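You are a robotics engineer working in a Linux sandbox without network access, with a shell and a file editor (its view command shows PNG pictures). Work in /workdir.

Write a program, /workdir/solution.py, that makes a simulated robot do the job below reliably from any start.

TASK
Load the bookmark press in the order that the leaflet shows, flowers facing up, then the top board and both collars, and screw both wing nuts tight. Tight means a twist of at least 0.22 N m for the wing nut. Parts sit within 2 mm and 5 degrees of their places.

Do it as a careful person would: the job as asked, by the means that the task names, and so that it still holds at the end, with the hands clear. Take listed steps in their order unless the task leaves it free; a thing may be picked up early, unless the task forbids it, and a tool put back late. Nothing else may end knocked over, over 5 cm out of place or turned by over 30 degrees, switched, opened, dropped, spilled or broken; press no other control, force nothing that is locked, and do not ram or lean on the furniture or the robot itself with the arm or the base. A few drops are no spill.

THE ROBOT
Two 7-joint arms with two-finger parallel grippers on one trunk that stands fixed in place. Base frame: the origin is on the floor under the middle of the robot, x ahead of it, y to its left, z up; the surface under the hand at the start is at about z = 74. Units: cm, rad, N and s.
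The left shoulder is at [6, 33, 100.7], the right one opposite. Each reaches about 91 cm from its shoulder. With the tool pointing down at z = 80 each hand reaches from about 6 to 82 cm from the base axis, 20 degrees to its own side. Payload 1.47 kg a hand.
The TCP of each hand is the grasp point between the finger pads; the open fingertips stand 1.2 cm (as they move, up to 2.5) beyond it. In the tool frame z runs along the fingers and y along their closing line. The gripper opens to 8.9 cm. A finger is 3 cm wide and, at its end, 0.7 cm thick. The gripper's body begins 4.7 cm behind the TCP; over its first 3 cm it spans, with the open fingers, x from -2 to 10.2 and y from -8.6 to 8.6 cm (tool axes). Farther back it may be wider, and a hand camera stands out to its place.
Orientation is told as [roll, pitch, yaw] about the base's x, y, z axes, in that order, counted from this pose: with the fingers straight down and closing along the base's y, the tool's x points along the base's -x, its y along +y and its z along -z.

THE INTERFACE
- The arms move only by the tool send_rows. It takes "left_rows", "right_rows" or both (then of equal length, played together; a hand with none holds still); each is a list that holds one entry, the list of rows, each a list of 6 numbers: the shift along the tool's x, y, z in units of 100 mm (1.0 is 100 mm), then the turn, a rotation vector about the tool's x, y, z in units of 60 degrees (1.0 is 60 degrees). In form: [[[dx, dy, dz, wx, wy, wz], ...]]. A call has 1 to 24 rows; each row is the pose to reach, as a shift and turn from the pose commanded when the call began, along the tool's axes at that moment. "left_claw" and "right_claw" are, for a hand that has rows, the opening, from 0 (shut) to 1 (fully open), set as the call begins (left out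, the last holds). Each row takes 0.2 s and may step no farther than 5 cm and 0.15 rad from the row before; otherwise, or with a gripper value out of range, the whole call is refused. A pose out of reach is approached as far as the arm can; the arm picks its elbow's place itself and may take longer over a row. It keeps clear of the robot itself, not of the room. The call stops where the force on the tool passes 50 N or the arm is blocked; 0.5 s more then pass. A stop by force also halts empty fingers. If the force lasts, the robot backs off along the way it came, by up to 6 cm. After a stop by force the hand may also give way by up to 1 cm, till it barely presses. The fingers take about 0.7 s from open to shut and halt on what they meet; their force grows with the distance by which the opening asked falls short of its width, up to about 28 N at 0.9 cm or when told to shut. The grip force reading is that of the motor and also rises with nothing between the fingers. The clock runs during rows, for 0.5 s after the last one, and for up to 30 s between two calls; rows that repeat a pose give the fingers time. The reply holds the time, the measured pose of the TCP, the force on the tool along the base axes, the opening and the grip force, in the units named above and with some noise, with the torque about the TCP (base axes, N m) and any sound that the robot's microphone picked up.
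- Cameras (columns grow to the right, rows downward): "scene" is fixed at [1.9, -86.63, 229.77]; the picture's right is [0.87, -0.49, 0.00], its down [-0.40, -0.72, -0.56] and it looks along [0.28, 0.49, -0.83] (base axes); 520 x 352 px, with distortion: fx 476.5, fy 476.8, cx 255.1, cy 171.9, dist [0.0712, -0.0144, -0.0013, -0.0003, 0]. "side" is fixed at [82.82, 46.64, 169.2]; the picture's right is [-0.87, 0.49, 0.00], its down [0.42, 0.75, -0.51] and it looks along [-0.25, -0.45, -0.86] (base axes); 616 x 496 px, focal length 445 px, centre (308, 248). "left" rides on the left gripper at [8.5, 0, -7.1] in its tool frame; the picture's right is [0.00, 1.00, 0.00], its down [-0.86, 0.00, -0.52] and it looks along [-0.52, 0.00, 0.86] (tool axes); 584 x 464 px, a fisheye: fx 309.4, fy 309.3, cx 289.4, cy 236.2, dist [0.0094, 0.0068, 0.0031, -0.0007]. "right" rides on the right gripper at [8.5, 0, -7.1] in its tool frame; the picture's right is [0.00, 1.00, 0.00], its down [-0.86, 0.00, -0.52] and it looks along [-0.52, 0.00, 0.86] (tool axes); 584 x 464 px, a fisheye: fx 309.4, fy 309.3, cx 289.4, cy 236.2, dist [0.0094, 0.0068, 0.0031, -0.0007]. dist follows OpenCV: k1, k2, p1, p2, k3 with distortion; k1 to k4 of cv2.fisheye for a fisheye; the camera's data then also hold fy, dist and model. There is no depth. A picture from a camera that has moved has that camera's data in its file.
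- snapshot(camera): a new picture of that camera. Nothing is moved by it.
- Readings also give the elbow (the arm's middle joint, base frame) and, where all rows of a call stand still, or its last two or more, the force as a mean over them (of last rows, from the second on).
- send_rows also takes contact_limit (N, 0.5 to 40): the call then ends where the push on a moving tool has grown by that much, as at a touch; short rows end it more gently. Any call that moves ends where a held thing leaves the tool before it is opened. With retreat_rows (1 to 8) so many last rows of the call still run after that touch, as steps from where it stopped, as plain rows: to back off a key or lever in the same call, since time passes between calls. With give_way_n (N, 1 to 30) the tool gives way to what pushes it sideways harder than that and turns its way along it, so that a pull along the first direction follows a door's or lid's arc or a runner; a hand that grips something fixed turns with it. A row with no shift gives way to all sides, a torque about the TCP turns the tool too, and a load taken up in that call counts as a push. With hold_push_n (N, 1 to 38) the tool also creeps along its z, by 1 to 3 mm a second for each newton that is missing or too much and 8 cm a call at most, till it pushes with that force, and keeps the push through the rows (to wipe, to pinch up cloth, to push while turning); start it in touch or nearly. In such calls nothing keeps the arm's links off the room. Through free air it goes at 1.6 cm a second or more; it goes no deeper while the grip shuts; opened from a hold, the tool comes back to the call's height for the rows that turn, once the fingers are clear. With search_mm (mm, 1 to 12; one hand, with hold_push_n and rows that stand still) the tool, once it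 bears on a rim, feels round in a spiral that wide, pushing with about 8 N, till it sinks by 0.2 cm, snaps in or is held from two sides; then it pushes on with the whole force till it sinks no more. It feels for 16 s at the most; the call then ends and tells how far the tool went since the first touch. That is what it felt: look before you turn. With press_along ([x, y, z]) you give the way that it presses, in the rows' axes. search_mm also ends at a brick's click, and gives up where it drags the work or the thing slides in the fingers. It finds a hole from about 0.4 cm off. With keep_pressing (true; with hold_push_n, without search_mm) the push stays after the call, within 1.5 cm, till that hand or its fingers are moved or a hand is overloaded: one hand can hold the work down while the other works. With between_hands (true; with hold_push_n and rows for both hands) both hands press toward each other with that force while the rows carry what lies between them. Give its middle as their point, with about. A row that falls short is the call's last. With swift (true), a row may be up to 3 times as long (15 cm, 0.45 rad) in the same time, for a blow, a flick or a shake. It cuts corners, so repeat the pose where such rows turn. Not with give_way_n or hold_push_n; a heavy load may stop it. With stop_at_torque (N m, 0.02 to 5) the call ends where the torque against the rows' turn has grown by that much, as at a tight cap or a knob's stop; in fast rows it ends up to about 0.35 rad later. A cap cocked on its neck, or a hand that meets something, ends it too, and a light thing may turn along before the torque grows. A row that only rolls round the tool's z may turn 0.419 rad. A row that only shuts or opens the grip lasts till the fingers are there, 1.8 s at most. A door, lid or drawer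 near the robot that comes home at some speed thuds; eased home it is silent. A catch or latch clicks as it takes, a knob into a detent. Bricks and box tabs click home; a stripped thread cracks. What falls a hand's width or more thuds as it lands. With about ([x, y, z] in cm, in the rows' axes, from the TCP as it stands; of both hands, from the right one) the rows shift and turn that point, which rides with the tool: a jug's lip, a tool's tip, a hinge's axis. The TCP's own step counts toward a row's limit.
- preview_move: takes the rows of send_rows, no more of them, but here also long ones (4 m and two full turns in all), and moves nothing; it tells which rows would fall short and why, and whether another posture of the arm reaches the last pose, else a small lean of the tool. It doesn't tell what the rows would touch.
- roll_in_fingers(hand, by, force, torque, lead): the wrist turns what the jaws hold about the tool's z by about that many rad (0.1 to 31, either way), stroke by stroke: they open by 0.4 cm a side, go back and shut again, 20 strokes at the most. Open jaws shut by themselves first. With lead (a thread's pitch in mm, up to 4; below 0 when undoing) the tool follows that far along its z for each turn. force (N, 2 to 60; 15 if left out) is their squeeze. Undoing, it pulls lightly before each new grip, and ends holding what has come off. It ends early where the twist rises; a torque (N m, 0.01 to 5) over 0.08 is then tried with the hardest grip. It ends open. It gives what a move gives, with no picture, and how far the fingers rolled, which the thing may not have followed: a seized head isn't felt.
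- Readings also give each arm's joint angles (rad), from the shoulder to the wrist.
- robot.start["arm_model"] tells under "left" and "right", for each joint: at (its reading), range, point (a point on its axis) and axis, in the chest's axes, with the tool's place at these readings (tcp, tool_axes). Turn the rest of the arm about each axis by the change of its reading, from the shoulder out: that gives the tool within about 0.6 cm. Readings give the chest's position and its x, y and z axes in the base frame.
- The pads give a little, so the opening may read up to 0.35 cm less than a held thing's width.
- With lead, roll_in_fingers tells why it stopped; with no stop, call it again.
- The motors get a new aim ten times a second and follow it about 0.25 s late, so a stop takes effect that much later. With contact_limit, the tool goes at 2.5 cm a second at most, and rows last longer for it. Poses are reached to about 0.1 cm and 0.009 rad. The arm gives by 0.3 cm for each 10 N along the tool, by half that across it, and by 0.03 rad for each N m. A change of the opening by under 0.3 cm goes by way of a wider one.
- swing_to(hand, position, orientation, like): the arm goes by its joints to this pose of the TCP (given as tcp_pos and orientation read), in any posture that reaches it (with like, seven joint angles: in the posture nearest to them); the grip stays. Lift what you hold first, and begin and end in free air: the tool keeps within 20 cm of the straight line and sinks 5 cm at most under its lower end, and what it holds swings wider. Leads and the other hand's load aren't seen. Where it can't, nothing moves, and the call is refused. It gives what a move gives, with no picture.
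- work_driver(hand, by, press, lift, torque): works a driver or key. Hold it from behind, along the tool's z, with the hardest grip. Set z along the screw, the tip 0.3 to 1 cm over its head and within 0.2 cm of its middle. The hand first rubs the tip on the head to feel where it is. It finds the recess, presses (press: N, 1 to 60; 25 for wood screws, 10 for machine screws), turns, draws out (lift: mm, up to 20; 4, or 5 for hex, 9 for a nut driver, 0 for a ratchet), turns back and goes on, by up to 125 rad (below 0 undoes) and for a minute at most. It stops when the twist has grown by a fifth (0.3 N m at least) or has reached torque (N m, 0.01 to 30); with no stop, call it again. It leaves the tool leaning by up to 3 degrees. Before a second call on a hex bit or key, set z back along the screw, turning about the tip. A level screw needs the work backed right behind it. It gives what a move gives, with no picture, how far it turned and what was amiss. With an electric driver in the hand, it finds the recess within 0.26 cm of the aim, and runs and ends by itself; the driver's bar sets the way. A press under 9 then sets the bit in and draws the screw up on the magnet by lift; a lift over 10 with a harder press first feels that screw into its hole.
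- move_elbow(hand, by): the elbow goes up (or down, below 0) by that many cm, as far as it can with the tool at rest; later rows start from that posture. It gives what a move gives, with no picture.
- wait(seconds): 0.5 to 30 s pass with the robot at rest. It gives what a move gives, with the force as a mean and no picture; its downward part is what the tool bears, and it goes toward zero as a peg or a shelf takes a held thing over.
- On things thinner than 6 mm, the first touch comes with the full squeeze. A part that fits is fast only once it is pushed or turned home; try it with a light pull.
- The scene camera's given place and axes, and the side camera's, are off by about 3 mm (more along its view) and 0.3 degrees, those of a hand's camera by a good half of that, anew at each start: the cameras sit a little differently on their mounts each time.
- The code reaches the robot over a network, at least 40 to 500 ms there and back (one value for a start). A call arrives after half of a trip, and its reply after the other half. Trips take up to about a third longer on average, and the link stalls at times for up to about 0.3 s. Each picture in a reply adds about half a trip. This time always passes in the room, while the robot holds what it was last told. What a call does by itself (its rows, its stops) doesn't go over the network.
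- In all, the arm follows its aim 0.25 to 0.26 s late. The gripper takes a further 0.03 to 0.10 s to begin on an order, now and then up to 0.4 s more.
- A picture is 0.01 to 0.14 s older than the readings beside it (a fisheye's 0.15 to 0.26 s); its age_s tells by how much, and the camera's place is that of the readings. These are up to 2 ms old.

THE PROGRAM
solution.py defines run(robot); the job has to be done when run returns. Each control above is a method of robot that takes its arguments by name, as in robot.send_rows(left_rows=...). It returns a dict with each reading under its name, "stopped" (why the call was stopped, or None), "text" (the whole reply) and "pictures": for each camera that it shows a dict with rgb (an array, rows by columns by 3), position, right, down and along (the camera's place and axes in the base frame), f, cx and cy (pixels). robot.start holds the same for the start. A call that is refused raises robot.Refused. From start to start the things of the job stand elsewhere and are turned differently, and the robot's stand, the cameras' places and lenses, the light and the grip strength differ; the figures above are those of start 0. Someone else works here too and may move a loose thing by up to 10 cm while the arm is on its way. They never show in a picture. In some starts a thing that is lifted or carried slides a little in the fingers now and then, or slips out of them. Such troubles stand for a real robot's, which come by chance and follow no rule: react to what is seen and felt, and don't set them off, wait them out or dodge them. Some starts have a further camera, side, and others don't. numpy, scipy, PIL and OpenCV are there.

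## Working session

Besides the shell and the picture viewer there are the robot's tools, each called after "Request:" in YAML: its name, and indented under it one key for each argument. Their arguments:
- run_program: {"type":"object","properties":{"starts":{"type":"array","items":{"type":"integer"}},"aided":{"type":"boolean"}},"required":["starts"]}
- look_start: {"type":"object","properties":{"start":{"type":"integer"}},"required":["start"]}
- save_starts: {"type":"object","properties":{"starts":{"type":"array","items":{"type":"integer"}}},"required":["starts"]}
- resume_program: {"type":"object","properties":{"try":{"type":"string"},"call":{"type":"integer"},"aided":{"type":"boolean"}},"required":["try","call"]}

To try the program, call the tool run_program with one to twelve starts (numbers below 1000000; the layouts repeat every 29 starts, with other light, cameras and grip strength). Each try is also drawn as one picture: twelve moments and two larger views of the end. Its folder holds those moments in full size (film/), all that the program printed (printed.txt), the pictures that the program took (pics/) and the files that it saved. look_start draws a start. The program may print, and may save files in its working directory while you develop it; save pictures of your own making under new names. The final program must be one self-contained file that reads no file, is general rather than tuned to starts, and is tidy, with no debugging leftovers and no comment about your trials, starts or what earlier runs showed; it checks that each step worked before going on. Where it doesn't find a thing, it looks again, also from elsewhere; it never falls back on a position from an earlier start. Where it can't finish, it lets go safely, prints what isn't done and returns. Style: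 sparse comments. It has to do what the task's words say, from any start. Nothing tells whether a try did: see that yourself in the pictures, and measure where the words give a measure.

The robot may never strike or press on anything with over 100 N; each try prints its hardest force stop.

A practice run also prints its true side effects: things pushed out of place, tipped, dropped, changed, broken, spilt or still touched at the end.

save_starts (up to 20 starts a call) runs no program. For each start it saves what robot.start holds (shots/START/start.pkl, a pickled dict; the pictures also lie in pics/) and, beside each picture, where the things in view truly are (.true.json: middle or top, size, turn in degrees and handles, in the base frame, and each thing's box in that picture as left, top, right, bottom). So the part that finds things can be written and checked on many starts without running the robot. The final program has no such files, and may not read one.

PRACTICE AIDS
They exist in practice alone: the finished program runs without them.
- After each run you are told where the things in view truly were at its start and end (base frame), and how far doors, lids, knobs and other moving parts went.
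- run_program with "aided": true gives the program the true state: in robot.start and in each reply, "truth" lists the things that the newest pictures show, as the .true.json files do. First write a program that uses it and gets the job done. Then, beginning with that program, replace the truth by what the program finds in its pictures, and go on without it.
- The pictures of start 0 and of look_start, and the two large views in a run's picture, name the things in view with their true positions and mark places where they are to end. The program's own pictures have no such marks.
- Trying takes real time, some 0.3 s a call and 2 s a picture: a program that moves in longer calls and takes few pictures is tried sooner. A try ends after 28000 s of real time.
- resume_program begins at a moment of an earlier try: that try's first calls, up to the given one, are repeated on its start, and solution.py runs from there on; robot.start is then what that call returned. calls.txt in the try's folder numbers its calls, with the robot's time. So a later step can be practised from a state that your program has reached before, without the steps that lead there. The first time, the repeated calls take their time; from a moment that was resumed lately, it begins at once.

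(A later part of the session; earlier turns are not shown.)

```bash
cd /workdir && cat src/b_see.py
```

```text
# ---------------------------------------------------------------- seeing


class View:
    """A hand camera's picture. `fix` is that camera's mounting error, shared by its views."""

    def __init__(self, picture, fix, tool, opening):
        self.rgb, self.fix, self.tool = picture["rgb"].astype(np.float32), fix, tool
        u, _, v = np.linalg.svd(np.array([picture[k] for k in ("right", "down", "along")], float).T)
        self.given = Pose(picture["position"], u @ v)
        self.focal = vec(picture["f"], picture.get("fy", picture["f"]))
        self.centre = vec(picture["cx"], picture["cy"])
        self.lens = np.r_[np.array(picture["dist"])[3::-1], 1]
        rows, cols = np.indices(self.rgb.shape[:2])
        self.free = (np.hypot(cols - self.centre[0], rows - self.centre[1]) < 325).astype(np.uint8)
        self.free = cv2.copyMakeBorder(self.free[3:-3, 3:-3], 3, 3, 3, 3, cv2.BORDER_CONSTANT, value=0)
        inner, tip = opening / 2, fingertip(opening)
        self.hide(tool.at(grid([-2, 2], [-4, 0, 4], [-4.4, -6])))
        for side in (-1, 1):
            self.hide(tool.at(grid([-1.65, 1.65], [side * (inner - 0.1), side * (inner + 1.1)], [tip, tip - 4.5])))
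            knuckle = grid([-1.7, 1.7], [side * inner, side * (inner + 2.0)], [tip - 3.9])
            self.hide(tool.at(np.r_[knuckle, grid([-1.7, 1.7], [side * 2.5, side * 7.5], [-5.0, -6.0])]))

    @property
    def camera(self):
        return self.given * Pose(self.fix[:3], rot(*self.fix[3:]))

    def pixel(self, points):
        q = self.camera.local(points)
        r = np.hypot(q[..., 0], q[..., 1]) + 1e-9
        angle = np.minimum(np.arctan2(r, q[..., 2]), 1.5)
        return q[..., :2] * (angle * np.polyval(self.lens, angle ** 2) / r)[..., None] * self.focal + self.centre

    def hide(self, points):
        cv2.fillConvexPoly(self.free, cv2.convexHull(self.pixel(points).round().astype(np.int32)), 0)

    def read(self, image, pixels):
        pixels = pixels.astype(np.float32)
        return cv2.remap(image, pixels[..., 0], pixels[..., 1], cv2.INTER_LINEAR)

    def sees(self, points):
        return self.read(self.free, self.pixel(points)[None])[0] > 0

    def colours(self, points):
        """Log colours at those of the points that are in sight."""
        return np.log(self.read(self.rgb, self.pixel(points)[None])[0][self.sees(points)] + 10)


def line(a, b, count):
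    a, b = np.array(a, float), np.array(b, float)
    return a + (b - a) * ((np.arange(count) + 0.5) / count)[:, None], np.tile((b - a) / norm(b - a), (count, 1))


def arc(x, z, radius, count, middle=0.0, span=2 * np.pi):
    a = middle + span * ((np.arange(count) + 0.5) / count - 0.5)
    return np.c_[x + radius * np.cos(a), radius * np.sin(a), 0 * a + z], np.c_[-np.sin(a), np.cos(a), 0 * a]


def flanks(x, low, high, radius, eye, count):
    side = radius * heading(np.arctan2(eye[1], eye[0] - x) + np.pi / 2)
    return [line(vec(x, 0, low) + s * side, vec(x, 0, high) + s * side, count) for s in (-1, 1)]


def outline(kind, eye):
    """A part's edges as seen from `eye`, in its own axes: features of (points, tangents)."""
    if kind == "tip":
        return [arc(0, 0, TIP_R, 20)]
    if kind == "studs":
        return [arc(x, STUD_TOP, TIP_R, 16) if abs(eye[0] - x) + abs(eye[1]) < 0.45 * (eye[2] - STUD_TOP)
                else join(flanks(x, STUD_TOP - 1.6, STUD_TOP - 0.1, STUD_R, eye, 10)) for x in (-STUD_X, STUD_X)]
    length, width, height = SIZE[kind]
    facing = np.arctan2(eye[1], eye[0])
    if kind == "rest":
        return [join([line([x + d, y - 4, height], [x + d, y + 4, height], 8)
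                      for x in (-RAIL_X, RAIL_X) for d in (-0.38, 0.38)]) for y in SLOTS]
    if kind == "collar":
        return [arc(0, height, 1.0, 32), arc(0, height, 0.35, 14)]
    if kind == "nut":
        hub = [arc(0, HUB_TOP, HUB_R, 20, s * np.pi / 2, 2.4) for s in (-1, 1)]
        foot = [arc(0, 0, HUB_R, 5, facing + s * 0.7, 0.6) for s in (-1, 1)]
        wings = [[line([s * 0.7, y, 1.2], [s * 1.2, y, 2.0], 3) for y in (-0.15, 0.15)]
                 + [line([s * 1.2, y, 2.05], [s * 1.8, y, 2.0], 4) for y in (-0.15, 0.15)] for s in (-1, 1)]
        return [join(hub), join(foot)] + [join(w) for w in wings]
    bevel = 0.05 * (height > 1)
    x, y = length / 2 - bevel, width / 2 - bevel
    features = []
    for s in (-1, 1):
        for a, b, count, outside in (([-x + 0.3, s * y], [x - 0.3, s * y], 32, s * eye[1] > y),
                                     ([s * x, -y + 0.3], [s * x, y - 0.3], 14, s * eye[0] > x)):
            z = height / 2 if outside and height < 1 else height - bevel / 2
            features.append(line(a + [z], b + [z], count))
    if kind == "base":
        return features + outline("studs", eye)
    return features + [arc(s * STUD_X, height, HOLE_R, 12) for s in (-1, 1)]


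def join(features):
    return tuple(np.concatenate(part) for part in zip(*features))


def match_edges(view, thing, reach, faintest=0.03):
    """Searches `reach` pixels across each edge. Gives points, pixel errors, their gradients and features."""
    features = outline(thing.kind, thing.pose.local(view.camera.p))
    label = np.concatenate([np.full(len(f[0]), i) for i, f in enumerate(features)])
    local, tangents = join(features)
    points = thing.pose.at(local)
    pixels = view.pixel(points)
    slope = np.stack([view.pixel(points + 0.01 * axis) - pixels for axis in np.eye(3)], -1) / 0.01
    along = np.einsum("nij,nj->ni", slope, tangents @ thing.pose.R.T)
    along /= norm(along)[:, None] + 1e-9
    across = along[:, ::-1] * [1, -1]
    steps = np.arange(-reach - 1, reach + 1.01, 0.5)
    probes = pixels[:, None] + across[:, None] * steps[:, None]
    profile = sum(view.read(view.rgb, probes + k * along[:, None]) for k in (-0.8, 0, 0.8)) / 3
    strength = norm(tint((profile[:, 2:] - profile[:, :-2]) / (profile.mean(1, keepdims=True) + 25)))
    a, b, c = strength[:, :-2], strength[:, 1:-1], strength[:, 2:]
    peaks = np.sqrt(b) * (b >= a) * (b > c) * np.exp(-0.8 * (steps[2:-2] / reach) ** 2)
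    pick = np.arange(len(points)), peaks.argmax(1)
    error = steps[2:-2][pick[1]] + 0.25 * (a - c)[pick] / np.minimum((a - 2 * b + c)[pick], -1e-6)
    error[(b[pick] < faintest) | (peaks[pick] == 0)] = 99
    seen = view.read(view.free, probes[:, [0, len(steps) // 2, -1]]).all(1)
    return points[seen], error[seen], np.einsum("ni,nij->nj", across, slope)[seen], label[seen]


def tint(change):
    """Weighs a relative change of colour: hue counts for more than brightness, which the wood grain varies."""
    return 1.4 * (change - 0.55 * change.mean(-1, keepdims=True))


def support(view, thing):
    """For each feature in sight, the share of it that the picture bears out."""
    _, error, _, label = match_edges(view, thing, 3, 0.055)
    return {i: np.mean(abs(error[label == i]) < 1.1) for i in set(label) if (label == i).sum() > 4}


def pose_rows(points, gradient, pose):
    return np.c_[gradient @ pose.R, np.cross(points - pose.p, gradient) @ pose.R]


def weights(error, reach):
    return (abs(error) < 50) / (1 + (error / (0.25 * reach)) ** 2) / 0.6 ** 2


FLAT = vec(9, 9, 0.01, 0.001, 0.001, 1)
LOOSE = vec(9, 9, 1, 0.3, 0.1, 1)


def refine(views, thing, slack=FLAT, reaches=(7, 7, 5, 4, 3, 2, 2)):
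    """Fits the part's pose to the pictures; `slack` is how far it may be off along and about its own axes."""
    thing, total = Thing(thing.kind, thing.pose, thing.score), np.zeros(6)
    for reach in reaches:
        points, error, gradient, _ = join([match_edges(view, thing, reach) for view in views])
        rows, w = pose_rows(points, gradient, thing.pose), weights(error, reach)
        stiffness = np.diag(1 / slack ** 2)
        step = np.linalg.solve(rows.T * w @ rows + stiffness + np.eye(6), rows.T * w @ error - stiffness @ total)
        thing.pose, total = thing.pose * Pose(step[:3], rot(*step[3:])), total + step
    return thing


def calibrate(views, things):
    """Adjusts both cameras' mounting errors together with the poses of level parts."""
    fixes = list({id(v.fix): v.fix for v in views}.values())
    slot = {id(f): 6 * i for i, f in enumerate(fixes + things)}
    slack = np.r_[np.tile([0.3] * 3 + [0.004] * 3, len(fixes)), np.tile(FLAT / 3, len(things))]
    total = np.r_[np.concatenate(fixes), np.zeros(6 * len(things))]
    for reach in (8, 7, 6, 5, 4, 3, 3, 2, 2, 2):
        lhs, rhs = np.diag(1 / slack ** 2), -total / slack ** 2
        for view, thing in itertools.product(views, things):
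            points, error, gradient, _ = match_edges(view, thing, reach)
            rows = np.c_[-pose_rows(points, gradient, view.camera), pose_rows(points, gradient, thing.pose)]
            index = np.r_[slot[id(view.fix)] + np.arange(6), slot[id(thing)] + np.arange(6)]
            w = weights(error, reach)
            lhs[np.ix_(index, index)] += rows.T * w @ rows
            rhs[index] += rows.T * w @ error
        steps = np.linalg.solve(lhs, rhs).reshape(-1, 6)
        total += steps.ravel()
        for fix, step in zip(fixes, steps):
            fix += step
        for thing, step in zip(things, steps[len(fixes):]):
            thing.pose = thing.pose * Pose(step[:3], rot(*step[3:]))


class Plan:
    """A picture redrawn from above at height z, as a field of edge directions."""
    PAD = 45

    def __init__(self, view, z, cell, soft):
        self.z, self.cell = z, cell
        eye = view.camera.p
        span = min(48.0, 2.0 * (eye[2] - z))
        low, high = np.maximum(eye[:2] - span, [15, -75]), np.minimum(eye[:2] + span, [108, 75])
        x, y = np.meshgrid(*(np.arange(a, b, cell) for a, b in zip(low, high)))
        self.points = np.stack([x, y, 0 * x + z], -1)
        pixels = view.pixel(self.points)
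        seen = view.read(view.free, pixels) * (norm(self.points[..., :2] - eye[:2]) < span)
        self.seen = cv2.erode(seen, np.ones((3, 3))) > 0
        image = cv2.GaussianBlur(view.read(cv2.GaussianBlur(view.rgb, (0, 0), 0.6), pixels), (0, 0), 0.7)
        image = tint(np.log(image + 25))
        slope = (cv2.Sobel(image, -1, 0, 1) - 1j * cv2.Sobel(image, -1, 1, 0)) / 8
        field = (slope ** 2).sum(-1) / ((abs(slope) ** 2).sum(-1) + soft ** 2) * self.seen
        self.field = [np.pad(cv2.GaussianBlur(part.astype(np.float32), (0, 0), 0.6), self.PAD)
                      for part in (field.real, field.imag)]

    def response(self, points, tangents):
        """How well a feature fits at each place of the plan."""
        rows, cols = self.seen.shape
        total = np.zeros((rows, cols), np.float32)
        for (j, i), (x, y) in zip(np.rint(points[:, :2] / self.cell).astype(int) + self.PAD, tangents[:, :2]):
            c, s = (part[i:i + rows, j:j + cols] for part in self.field)
            total += cv2.addWeighted(c, x * x - y * y, s, 2 * x * y, 0)
        return np.maximum(total / len(points), 0) + 0.03

    def candidates(self, features, yaws, floor, apart):
        """The places and yaws at which all the features fit, best first."""
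        maps = np.array([np.prod([self.response(p @ rot(0, 0, yaw).T, t @ rot(0, 0, yaw).T) for p, t in features], 0)
                         for yaw in yaws])
        best = maps.max(0) ** (1 / len(features))
        peaks = (best > floor) & (best == cv2.dilate(best, np.ones((int(apart / self.cell) | 1,) * 2)))
        found = [(best[i, j], self.points[i, j], yaws[maps[:, i, j].argmax()]) for i, j in np.argwhere(peaks)]
        return sorted(found, key=lambda f: -f[0])[:16]


def rectangle(kind):
    x, y = SIZE[kind][0] / 2, SIZE[kind][1] / 2
    return ([line([-x, s * y, 0], [x, s * y, 0], 14) for s in (-1, 1)]
            + [line([s * x, -y, 0], [s * x, y, 0], 6) for s in (-1, 1)])


def hues(colours):
    """Green and blue against red."""
    return colours[..., 1] - colours[..., 0], colours[..., 2] - colours[..., 0]


def plate_kind(view, pose, height):
    """Tells the plates apart by their flowers and colour; None where the picture doesn't show it."""
    face, middle, rims = (view.colours(pose.at(grid(np.linspace(-x, x, 40), ys, [height])))
                          for x, ys in ((7.5, np.linspace(-2, 2, 11)), (3, [-0.5, 0, 0.5]), (3, [-2.3, 2.3])))
    if len(face) < 300 or min(len(middle), len(rims)) < 40:
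        return None
    green, blue = hues(face)
    if np.mean((green < -0.25) & (blue > green + 0.35)) > 0.1:
        return "white"
    leaves = np.mean((green > 0.05) & (blue < green - 0.25))
    if np.percentile(blue, 40) > -0.3 and np.mean(blue < green - 0.3) > 0.03:
        return "pink" if leaves > 0.11 else "blue"
    if leaves > 0.11:
        return "pink"
    if np.median(middle[:, 1]) < np.median(rims[:, 1]) - 0.35:
        return "board"
    if np.median(face[:, 0]) > np.log(255):
        return None
    return "felt" if np.median(blue) > -0.45 else "card"


def quality(view, thing, hidden=0):
    """The share of the part's outline that the picture bears out; 0 if more than `hidden` features are unseen."""
    shares = list(support(view, thing).values())
    if len(shares) < len(outline(thing.kind, UP)) - hidden:
        return 0.0
    return float(np.mean(shares))


def borne_out(view, plate):
    return quality(view, plate, hidden=2) > 0.75 and min(support(view, plate).values()) > 0.25


def lay_flat(views, thing):
    """Refits a plate as lying level, if it nearly does so on the table or on a rest."""
    for z in (TABLE, TABLE + RAIL_TOP):
        if abs(thing.pose.p[2] - z) < 0.5 and thing.pose.tilt < 0.2:
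            flat = Thing(thing.kind, level(*thing.pose.p[:2], z, thing.pose.yaw), thing.score)
            flat = refine(views, flat, FLAT, (5, 4, 3, 2, 2))
            misfit = [np.minimum(abs(join([match_edges(v, t, 3) for v in views])[1]), 1.5).mean() for t in (flat, thing)]
            if misfit[0] < misfit[1] + 0.08:
                return flat
    return thing


def best_fit(views, guesses, reaches):
    """The best of the fits from these guesses and from the last one rolled, since a side may pass for an edge."""
    pivot = Pose([0, 0, guesses[-1].size[2]])
    rolled = [Thing(guesses[-1].kind, guesses[-1].pose * pivot * Pose([0, 0, 0], rot(roll, 0, 0)) * pivot.inv())
              for roll in (-0.24, -0.12, 0.12, 0.24)]
    fits = [refine(views, guess, LOOSE, reaches) for guess in guesses + rolled]
    return lay_flat(views, max(fits, key=lambda fit: sum(quality(view, fit, 4) for view in views)))


def fit_plate(view, guess):
    """The plate that lies about as the guess does, of whatever kind its face shows; None if there is none."""
    guess = refine([view], guess, LOOSE, (4, 4, 3, 3, 2, 2))
    kind = quality(view, guess) > 0.7 and plate_kind(view, guess.pose, guess.size[2])
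    if not kind:
        return None
    plate = Thing(kind, guess.pose * Pose([0, 0, guess.size[2] - SIZE[kind][2]]))
    plate = lay_flat([view], refine([view], plate, LOOSE, (4, 3, 3, 2, 2)))
    plate.score = quality(view, plate)
    whole = plate.score > 0.8 and min(support(view, plate).values()) > 0.3
    return plate if whole and -1.2 < plate.body(30)[:, 2].min() - TABLE < 2.8 else None


def spot_plates(view):
    plan, found = Plan(view, TABLE + 1.6, 0.3, 0.07), []
    for score, p, yaw in plan.candidates(rectangle("card"), np.arange(60) * np.pi / 60, 0.24, 2.5):
        shapes = [("card", 0)] + [("board", roll) for roll in either_way(0.3) if score > 0.35]
        fits = (fit_plate(view, Thing(kind, level(*p, yaw) * Pose([0, 0, -SIZE[kind][2]], rot(roll, 0, 0))))
                for kind, roll in shapes)
        found += itertools.islice(filter(None, fits), 1)
    return distinct(found)


def spot_fallen(views, kind, about):
    """Plates of that kind round about a place, however they lie."""
    found = []
    for view in views:
        places = Plan(view, TABLE + 2, 0.3, 0.07).candidates(rectangle(kind), np.arange(60) * np.pi / 60, 0.12, 1.8)
        for (_, p, yaw), roll in itertools.product(places, (0, 0.55, -0.55)):
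            if norm((p - about)[:2]) < 16:
                guess = Thing(kind, level(*p, yaw) * Pose([0, 0, -0.4], rot(roll, 0, 0)))
                plate = refine(views, guess, vec(9, 9, 2, 0.4, 0.2, 1), (16, 14, 12, 10, 8, 6, 4, 3, 2))
                plate.score = np.mean([quality(other, plate, 3) for other in views])
                if plate.score > 0.65:
                    found.append(plate)
    found = [lay_flat(views, plate) for plate in distinct(found, coincide)]
    return [plate for plate in found if sum(looks_like(view, plate) for view in views) > len(views) / 2]


def looks_like(view, plate):
    """False if the face is that of another kind of plate. Bare wood and card look alike, and at times felt."""
    alike = {"base": ("card",), "card": ("felt",), "felt": ("card",)}.get(plate.kind, ())
    return plate_kind(view, plate.pose, plate.size[2]) in (plate.kind, None, *alike)


def spot_press(view, kind="base", z=TABLE):
    """The press, by its uppermost part, which is of that kind and has its underside at z."""
    plan, found = Plan(view, z + SIZE[kind][2], 0.3, 0.07), []
    for _, p, yaw in plan.candidates(rectangle(kind), np.arange(60) * np.pi / 60, 0.24, 2.5):
        top = refine([view], Thing(kind, level(*p[:2], z, yaw)), FLAT, (5, 4, 3, 3, 2, 2))
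        studs = 1.0 if kind == "board" else quality(view, Thing("studs", top.pose.raised_to(TABLE)), 1)
        top.score = (2 * edge_share(view, top) + studs) / 3
        if top.score > 0.75 and looks_like(view, top):
            found.append(top)
    return distinct(found)


def edge_share(view, plate):
    """How well the picture bears out a plate's sides and ends, of which one may be out of sight."""
    shares = [share for feature, share in support(view, plate).items() if feature < 4]
    return float(np.mean(shares)) if len(shares) > 2 else 0.0


def spot_tip(view, expected, reach=0.45):
    """Where the bright tip of a stud is, seen from above; None if it isn't near the expected place."""
    shifts = grid(*[np.arange(-reach, reach + 0.01, 0.03)] * 2, [0])
    disc, rim = (view.read(view.rgb, view.pixel(expected + shifts[:, None] + ring)).min(-1) for ring in
                 (np.r_[arc(0, 0, 0.16, 10)[0], arc(0, 0, 0.06, 3)[0]], arc(0, 0, 0.275, 16)[0]))
    score = np.log((np.percentile(disc, 20, axis=1) + 20) / (np.percentile(rim, 75, axis=1) + 20))
    tip = refine([view], Thing("tip", Pose(expected + shifts[score.argmax()])), FLAT, (2, 2, 2))
    debug("tip", tip.pose.p - expected, score.max(), quality(view, tip))  #DBG
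    return tip.pose.p if score.max() > 0.15 and score.max() + quality(view, tip) > 0.8 else None


def wing_yaw(view, nut):
    """The yaw at which the most grey lies where the tops of the wings would be."""
    tops = np.array([[s * x, 0, z] for s in (-1, 1) for x, z in ((0.9, 1.6), (1.1, 1.9), (1.35, 2.1), (1.6, 2.05))])
    yaws = np.arange(45) * np.pi / 45
    points = np.array([(Pose(nut.pose.p, nut.pose.R @ rot(0, 0, nut_yaw))).at(tops) for nut_yaw in yaws])
    blue = np.log(view.read(view.rgb, view.pixel(points)) + 10) @ vec(-0.7, 0, 1)
    return yaws[blue.mean(1).argmax()]


def small_kind(view, p):
    """Whether the ring round `p` is brass or steel, as against what lies about it."""
    ring, about = view.colours(p + arc(0, 0, 0.52, 16)[0]), view.colours(p + arc(0, 0, 2.3, 24)[0])
    if len(ring) < 12 or len(about) < 12:
        return None
    green, blue = hues(np.median(ring, 0))
    table_green, table_blue = hues(np.median(about, 0))
    if not (-0.55 < table_green < -0.03 and table_blue < -0.15):
        return None
    if np.median(ring[:, :2]) > np.log(255):
        return "glare"
    if blue - green < table_blue - table_green - 0.12 or (green > table_green + 0.1 and blue < green - 0.3):
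        return "collar"
    return "nut" if blue > table_blue + 0.2 and blue > -0.45 else None


def fit_small(view, kind, p, reaches):
    part = Thing(kind, level(*p))
    if kind == "nut":
        part.pose = level(*p, wing_yaw(view, part))
    return refine([view], part, FLAT, reaches)


def spot_small(view, z=TABLE):
    """The collars and nuts that stand at that height."""
    plan, found = Plan(view, z + 0.95, 0.12, 0.1), []
    for kind, radius in (("collar", 1.0), ("nut", HUB_R)):
        rings = [arc(0, 0, radius, 8, a, np.pi / 2) for a in np.arange(4) * np.pi / 2] + [arc(0, 0, 0.33, 8)]
        for score, p, _ in plan.candidates(rings, [0], 0.3, 1.5):
            if small_kind(view, p) in (kind, "glare"):
                part = fit_small(view, kind, [*p[:2], z], (3, 3, 2, 2))
                part.score = score + 0.3 * quality(view, part)
                if part.score > 0.55:
                    found.append(part)
    return distinct(found)


def same_place(a, b):
    return a.small == b.small and norm((a.pose.p - b.pose.p)[:2]) < (1.5 if a.small else 3.5)


def coincide(a, b):
    return norm(a.pose.p - b.pose.p) < 0.8 and abs(wrap(a.pose.yaw - b.pose.yaw, np.pi)) < 0.06


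def distinct(things, same=same_place):
    """Keeps the best of those that claim the same place."""
    kept = []
    for thing in sorted(things, key=lambda t: -t.score):
        if not any(same(thing, other) for other in kept):
            kept.append(thing)
    return kept


def spot_rests(views, plates):
    """The rests under the plates that lie on rails."""
    rests = []
    for plate in plates:
        if abs(plate.pose.p[2] - TABLE - RAIL_TOP) < 0.15 and plate.pose.tilt < 0.02:
            for y in SLOTS:
                rest = Thing("rest", (plate.pose * Pose([0, -y, 0])).raised_to(TABLE))
                slots = rest.pose.at(grid([0], SLOTS, [RAIL_TOP]))
                shares = [support(view, rest) for view in views]
                rest.score = sum(2.0 if min(norm(p.pose.p - slot) for p in plates) < 0.8
                                 else np.mean([s[i] for s in shares if i in s] or [0]) for i, slot in enumerate(slots))
                rests.append(rest)
    kept = []
    for rest in sorted(rests, key=lambda t: -t.score):
        if rest.score > 4.5 and all(norm(rest.pose.p - other.pose.p) > 27 for other in kept):
            kept.append(rest)
    return kept


def spot_leaflet(views):
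    """The middle of the leaflet's lower edge: a long step from wood to white paper."""
    cell = 0.5
    x, y = np.meshgrid(np.arange(60, 105, cell), np.arange(-65, 65, cell))
    white, count = np.zeros(x.shape), np.full(x.shape, 0.1)
    for view in views:
        pixels = view.pixel(np.stack([x, y, 0 * x + TABLE], -1))
        seen = view.read(view.free, pixels)
        white += seen * (hues(np.log(view.read(view.rgb, pixels) + 10))[1] > -0.33)
        count += seen
    best = (0.5, None)
    for yaw in np.linspace(-0.3, 0.3, 21):
        kernel = np.zeros((111, 111))
        for xs, ys, weight in (([0.5, 1], np.arange(-20.5, 21, cell), 1), ([-0.5, -1], np.arange(-20.5, 21, cell), -0.7),
                               ([0.5, 1], [-24, -23, -22, 22, 23, 24], -0.3)):
            index = np.rint(level(0, 0, 0, yaw).at(grid(xs, ys, [0]))[:, 1::-1] / cell).astype(int) + 55
            np.add.at(kernel, tuple(index.T), weight / len(index))
        score = cv2.filter2D(white / count, -1, kernel, borderType=cv2.BORDER_CONSTANT)
        if score.max() > best[0]:
            best = score.max(), level(x.flat[score.argmax()], y.flat[score.argmax()], TABLE, yaw)
    return best[1]
```

```bash
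cd /workdir && cat src/c_arm.py
```

```text
# ---------------------------------------------------------------- moving


GIVE, SPLAY = 0.05, 0.027  # cm per N of downward push: up, and away from the shoulder
TWIST_RANGE = 2.5


def head_and_lean(R):
    lean = rot_onto(-UP, R[:, 2])
    x = lean.T @ R[:, 0]
    return np.arctan2(x[1], x[0]), rotvec(lean)


def turn_between(a, b):
    return norm(rotvec(a.R.T @ b.R))


class Arm:
    def __init__(self, robot, side):
        self.robot, self.side, self.reply = robot, side, robot.start
        self.sign = 1 if side == "left" else -1
        self.shoulder = vec(6, 33 * self.sign, 100.7)
        self.home = pointing_down([27, 46 * self.sign, 102], 0.55 * self.sign)
        self.fix = np.zeros(6)
        self.aim, self.doubt, self.push = self.pose, np.full(3, 0.01), 0.0
        self.dead_ends = []
        self.held, self.held_width = None, 0.0

    def reading(self, name):
        return np.array(self.reply[f"{self.side}_{name}"], float)

    @property
    def pose(self):
        turn = Rotation.from_euler("xyz", self.reading("orientation")).as_matrix()
        return Pose(self.reading("tcp_pos"), turn @ np.diag([-1.0, 1, -1]))

    @property
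    def opening(self):
        return float(self.reading("opening"))

    @property
    def elbow_sag(self):
        """How far the elbow has swung from its highest place."""
        axis = self.pose.at([0, 0, -24.7]) - self.shoulder
        top, now = np.cross(axis, UP), np.cross(axis, self.reading("elbow") - self.shoulder)
        return np.arctan2(norm(np.cross(top, now)), top @ now)

    def bearing(self, p):
        return np.arctan2(p[..., 1] - self.shoulder[1], p[..., 0] - self.shoulder[0])

    def twist(self, p, R):
        """The last joint's angle, nearly: how far the camera is turned from pointing away from the shoulder."""
        return wrap(np.arctan2(R[..., 1, 0], R[..., 0, 0]) - self.bearing(p))

    def spare_reach(self, p, R):
        z = R[..., 2]
        wrist = p - 24.7 * z - self.shoulder
        along = (wrist * z).sum(-1)
        return 64.88 - np.hypot(along, norm(wrist - along[..., None] * z) - 7.6)

    def reaches(self, p, R, spare=0.7):
        possible = (self.spare_reach(p, R) > spare) & (abs(self.twist(p, R)) < TWIST_RANGE)
        for pose in self.dead_ends:
            possible &= (norm(p - pose.p) > 4) | ((R * pose.R).sum((-2, -1)) < 2.9)
        return possible & (norm((p - self.shoulder)[..., :2]) > 24)

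    def is_at(self, pose):
        return norm(self.pose.p - pose.p) < 0.9 and turn_between(self.pose, pose) < 0.04

    def steps(self, start, end, stride=4.5, ease=False):
        """A straight way, on which the wrist turns the way that keeps it from its stop."""
        ends = []
        for pose in (start, end):
            head, lean = head_and_lean(pose.R)
            ends.append(np.r_[pose.p, self.bearing(pose.p) + wrap(head - self.bearing(pose.p)), lean])
        change = ends[1] - ends[0]
        count = np.ceil(max(1, norm(change[:3]) / stride, (abs(change[3]) + norm(change[4:])) / 0.14))
        slowing = count - 0.5 ** np.arange(1, 6) if ease and norm(change[:3]) > 0.5 * count else []
        way = ends[0] + change * np.r_[np.arange(1, count), slowing, count][:, None] / count
        return [Pose(q[:3], rot(*q[4:]) @ pointing_down(q[:3], q[3]).R) for q in way]

    def follow(self, aim, scatter, unsure=0.0):
        """Keeps track of the commanded pose, from which rows count. The readings scatter about it."""
        off, load = self.pose.p - aim.p, max(0.0, norm(self.reading("ft_force")) - 2)
        self.doubt += np.square(unsure) + 2e-5 + (norm(off) > 0.9 + GIVE * load)
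        share = self.doubt / (self.doubt + scatter ** 2 + (0.3 * load) ** 2)
        self.doubt *= 1 - share
        turn = rotvec(self.pose.R @ aim.R.T)
        turned = norm(turn) > 0.012 + 0.05 * norm(self.reading("wrist_torque"))
        self.aim = Pose(aim.p + share * off, rot(*turn * (1 if turned else share[0])) @ aim.R)

    def play(self, poses, opening=None, **options):
        """Sends the poses as rows; gives the reason if they were stopped or fell short."""
        if opening is not None:
            options[f"{self.side}_claw"] = float(np.clip(opening / FULL_OPENING, 0, 1))
        before, self.push = self.push, options.get("hold_push_n", 0.0)
        if self.push:
            splay = SPLAY * (self.push - before) * heading(self.bearing(self.aim.p))
            poses = [pose.moved(-min(1, 0.4 * row) * splay) for row, pose in enumerate(poses, 1)]
        for first in range(0, len(poses), 24):
            part = poses[first:first + 24]
            rows = [self.aim.inv() * pose for pose in part]
            numbers = [np.r_[row.p / 10, rotvec(row.R) / (np.pi / 3)].tolist() for row in rows]
            self.reply = self.robot.send_rows(**{f"{self.side}_rows": [numbers]}, **options)
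            stopped = self.reply["stopped"]
            debug_move(self, part, options)  #DBG
            if stopped and "row's line" not in stopped:
                self.aim, self.doubt, self.push = self.pose, np.full(3, 1e-3), 0.0
            elif stopped or self.push:
                push = self.reading("ft_force")[2]
                self.follow(part[-1].raised_to(self.pose.p[2] - GIVE * push), 0.06, (0.06 + 0.03 * push) * UP)
            else:
                strides = norm(np.diff([np.zeros(3)] + [row.p for row in rows], axis=0))
                scatter, unsure = (0.06 + 0.05 * strides[-4:].max(), 0.035) if strides.any() else (0.2, 0.0)
                self.follow(part[-1], scatter, unsure)
                stopped = None if self.is_at(part[-1]) or not strides.any() else "fell short"
            if self.held and (stopped or self.opening < 0.7 * self.held_width):
                self.check_hold()
            if stopped:
                return stopped
        return None

    def rest(self, seconds=0.5):
        self.reply = self.robot.wait(seconds=seconds)

    def check_hold(self):
        self.rest()
        if self.opening < (0.15 if self.held.small else 4):
            where, self.held = (self.pose * self.held.pose).p, None
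            raise Lost(where)

    def go(self, *corners, opening=None, stride=4.5, **options):
        poses = [self.aim]
        for corner in corners:
            poses += self.steps(poses[-1], corner, stride, ease=corner is corners[-1]) + [corner]
        return self.play(poses[1:], opening, **options)

    def rise(self, height, **options):
        return self.go(self.aim.moved(height * UP), **options)

    def feel_to(self, *corners, limit=4.0):
        """Moves slowly and stops at a touch."""
        return self.go(*corners, stride=0.4, contact_limit=limit)

    def roll(self, angle, step, pause=0, opening=None, **options):
        """Turns the upright hand clockwise, as seen from above."""
        angles = np.linspace(0, -angle, int(np.ceil(abs(angle) / step)) + 1)[1:]
        poses = [Pose(self.aim.p, rot(0, 0, a) @ self.aim.R) for a in angles]
        return self.play([self.aim] * pause + poses, opening, **options)

    def wriggle(self):
        """Rubs what it holds round in small circles, pressing lightly, so that it finds its way onto a stud."""
        shifts = [0.17 * np.sin(np.pi * t) * heading(8 * np.pi * t) for t in np.linspace(0, 1, 24)]
        self.play([self.aim.moved(shift) for shift in shifts], hold_push_n=2.5)

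    def bear_down(self, push, sideways=0.0):
        """Presses down, and shifts so that the level part of the push comes nearer to `sideways`."""
        shift = 0.02 * (self.reading("ft_force") + sideways) * [1, 1, 0]
        self.play([self.aim.moved(shift)] * 3, hold_push_n=push)

    def ease_off(self):
        """Takes the push away by degrees, so that nothing springs aside."""
        while self.push > 3:
            self.bear_down(max(1.0, self.push - 6))
        self.go(Pose(self.pose.p, self.aim.R))

    def set_jaws(self, opening):
        self.play([self.aim] * 4, opening)

    def let_go(self, opening):
        self.held = None
        self.set_jaws(opening)

    def raise_elbow(self):
        self.reply = self.robot.move_elbow(hand=self.side, by=20)
        debug("elbow", self.elbow_sag, self.pose.p - self.aim.p, self.reply["text"][:200])  #DBG
        self.follow(self.aim, 0.1, 0.06)

    def swing_home(self):
        euler = Rotation.from_matrix(self.home.R @ np.diag([-1.0, 1, -1])).as_euler("xyz")
        self.reply = self.robot.swing_to(hand=self.side, position=self.home.p.tolist(), orientation=euler.tolist(),
                                         like=[-0.55, 0, 0, 2, 0, 1.2, 0])
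        self.follow(self.home, 0.1)

    def look(self):
        picture = self.robot.snapshot(camera=self.side)["pictures"][self.side]
        debug_look(self)  #DBG
        return View(picture, self.fix, self.pose, self.opening)


def hand_boxes(opening, held=None):
    """The gripper, and what it holds, as boxes: (pose in the tool's axes, low corner, high corner)."""
    tip, inner = fingertip(opening), opening / 2
    boxes = [([-2.2, -8.6, -8], [2.2, 8.6, -4.7]), ([0, -4.5, -12], [10.2, 4.5, -4.7]), ([-5, -6, -27], [9, 6, -7.7]),
             ([-1.6, -inner - 2.2, -5], [1.6, inner + 2.2, tip - 3.7]),
             ([-1.5, inner, -4], [1.5, inner + 0.75, tip]), ([-1.5, -inner - 0.75, -4], [1.5, -inner, tip])]
    boxes = [(Pose([0, 0, 0]), vec(*low), vec(*high)) for low, high in boxes]
    return boxes + [part_box(held)] if held else boxes


def part_box(thing):
    half = np.array(thing.size[:2]) / 2
    return thing.pose, np.r_[-half, 0], np.r_[half, STUD_TOP]


def clearance(tool, boxes, cloud):
    """The least distance from the boxes, riding on the tool, to the points of the cloud."""
    near = tool.local(cloud[(abs(cloud[:, :2] - tool.p[:2]) < 26).all(1)])
    gaps = [9.0]
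    for pose, low, high in boxes if len(near) else ():
        points = pose.local(near)
        gaps.append(norm(np.maximum(np.maximum(low - points, points - high), 0)).min())
    return min(gaps)


def finger_corners(opening):
    return grid([-1.5, 1.5], [-opening / 2 - 0.7, -opening / 2, opening / 2, opening / 2 + 0.7], [fingertip(opening)])


class Grip:
    """A way to hold a part: the tool's pose in the part's axes. Only a plain one will do to fit the part."""

    def __init__(self, kind, cost, head, lean=0.0, roll=0.0, skew=0.0, offset=0.0, depth=0.0):
        length, width, height = SIZE[kind]
        across = {"collar": 2.0, "nut": 3.8 if abs(skew) > 1 else 1.4}.get(kind, width)
        self.kind, self.cost, self.skew = kind, cost, skew
        self.width = across
        self.plain = not (roll or skew) and (lean <= 0.2 and abs(offset) <= 2.5 if length > 5 else not (lean or offset))
        if length > 5:
            self.opening = min(FULL_OPENING, (width + 3 * abs(np.sin(skew))) / np.cos(skew) + 1.4)
        else:
            self.opening = 5.6 if skew else across + 2.0
        R = pointing_down([0, 0, 0], head + skew, lean, roll).R
        bite = R @ vec(-1.5 * min(1, lean / 0.6), 0, fingertip(across))
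        lowest = (grid([-1.5], [-across / 2, across / 2], [fingertip(across)]) @ R.T)[:, 2].max()
        self.pose = Pose(offset * heading(head) + [-bite[0], -bite[1], height - depth - lowest], R)
        self.feet = self.pose.at(np.r_[finger_corners(across), finger_corners(self.opening)])


@functools.lru_cache(None)
def grips(kind):
    """All the grips for a kind of part, the best first."""
    leans, height = (0, 0.1, 0.2, 0.35, 0.5, 0.65, 0.8, 0.95), SIZE[kind][2]
    if kind == "collar":
        ways = [Grip(kind, 4 * lean + abs(offset), head, lean, offset=offset, depth=0.85)
                for head in np.arange(24) * np.pi / 12 for lean in leans for offset in either_way(0.7)]
    elif kind == "nut":
        ways = [Grip(kind, 4 * lean + 3 * abs(skew), head, lean, skew=skew, depth=1.9) for head in (0, np.pi)
                for lean in leans for skew in either_way(0.25, 0.5, 1.35, 1.57)]
    else:
        depths = (height - 0.2, 0.65, 0.35) if height > 1 else (height + 0.35, height - 0.03)
        ways = []
        for head, lean, roll, skew, offset, depth in itertools.product(
                (0, np.pi), leans, either_way(0.08, 0.2, 0.4), either_way(0.2, 0.4, 0.55), either_way(2.3, 4.5, 6.5), depths):
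            cost = 3 * lean + 9 * abs(roll) + 7 * abs(skew) + 0.2 * abs(offset) + 2 * (depths[0] - depth)
            if cost < 10.5 and (abs(roll) < 0.3 or not skew):
                ways.append(Grip(kind, cost, head, lean, roll, skew, offset, depth))
    ways.sort(key=lambda way: way.cost)
    return ways, np.array([way.pose.p for way in ways]), np.array([way.pose.R for way in ways])
```

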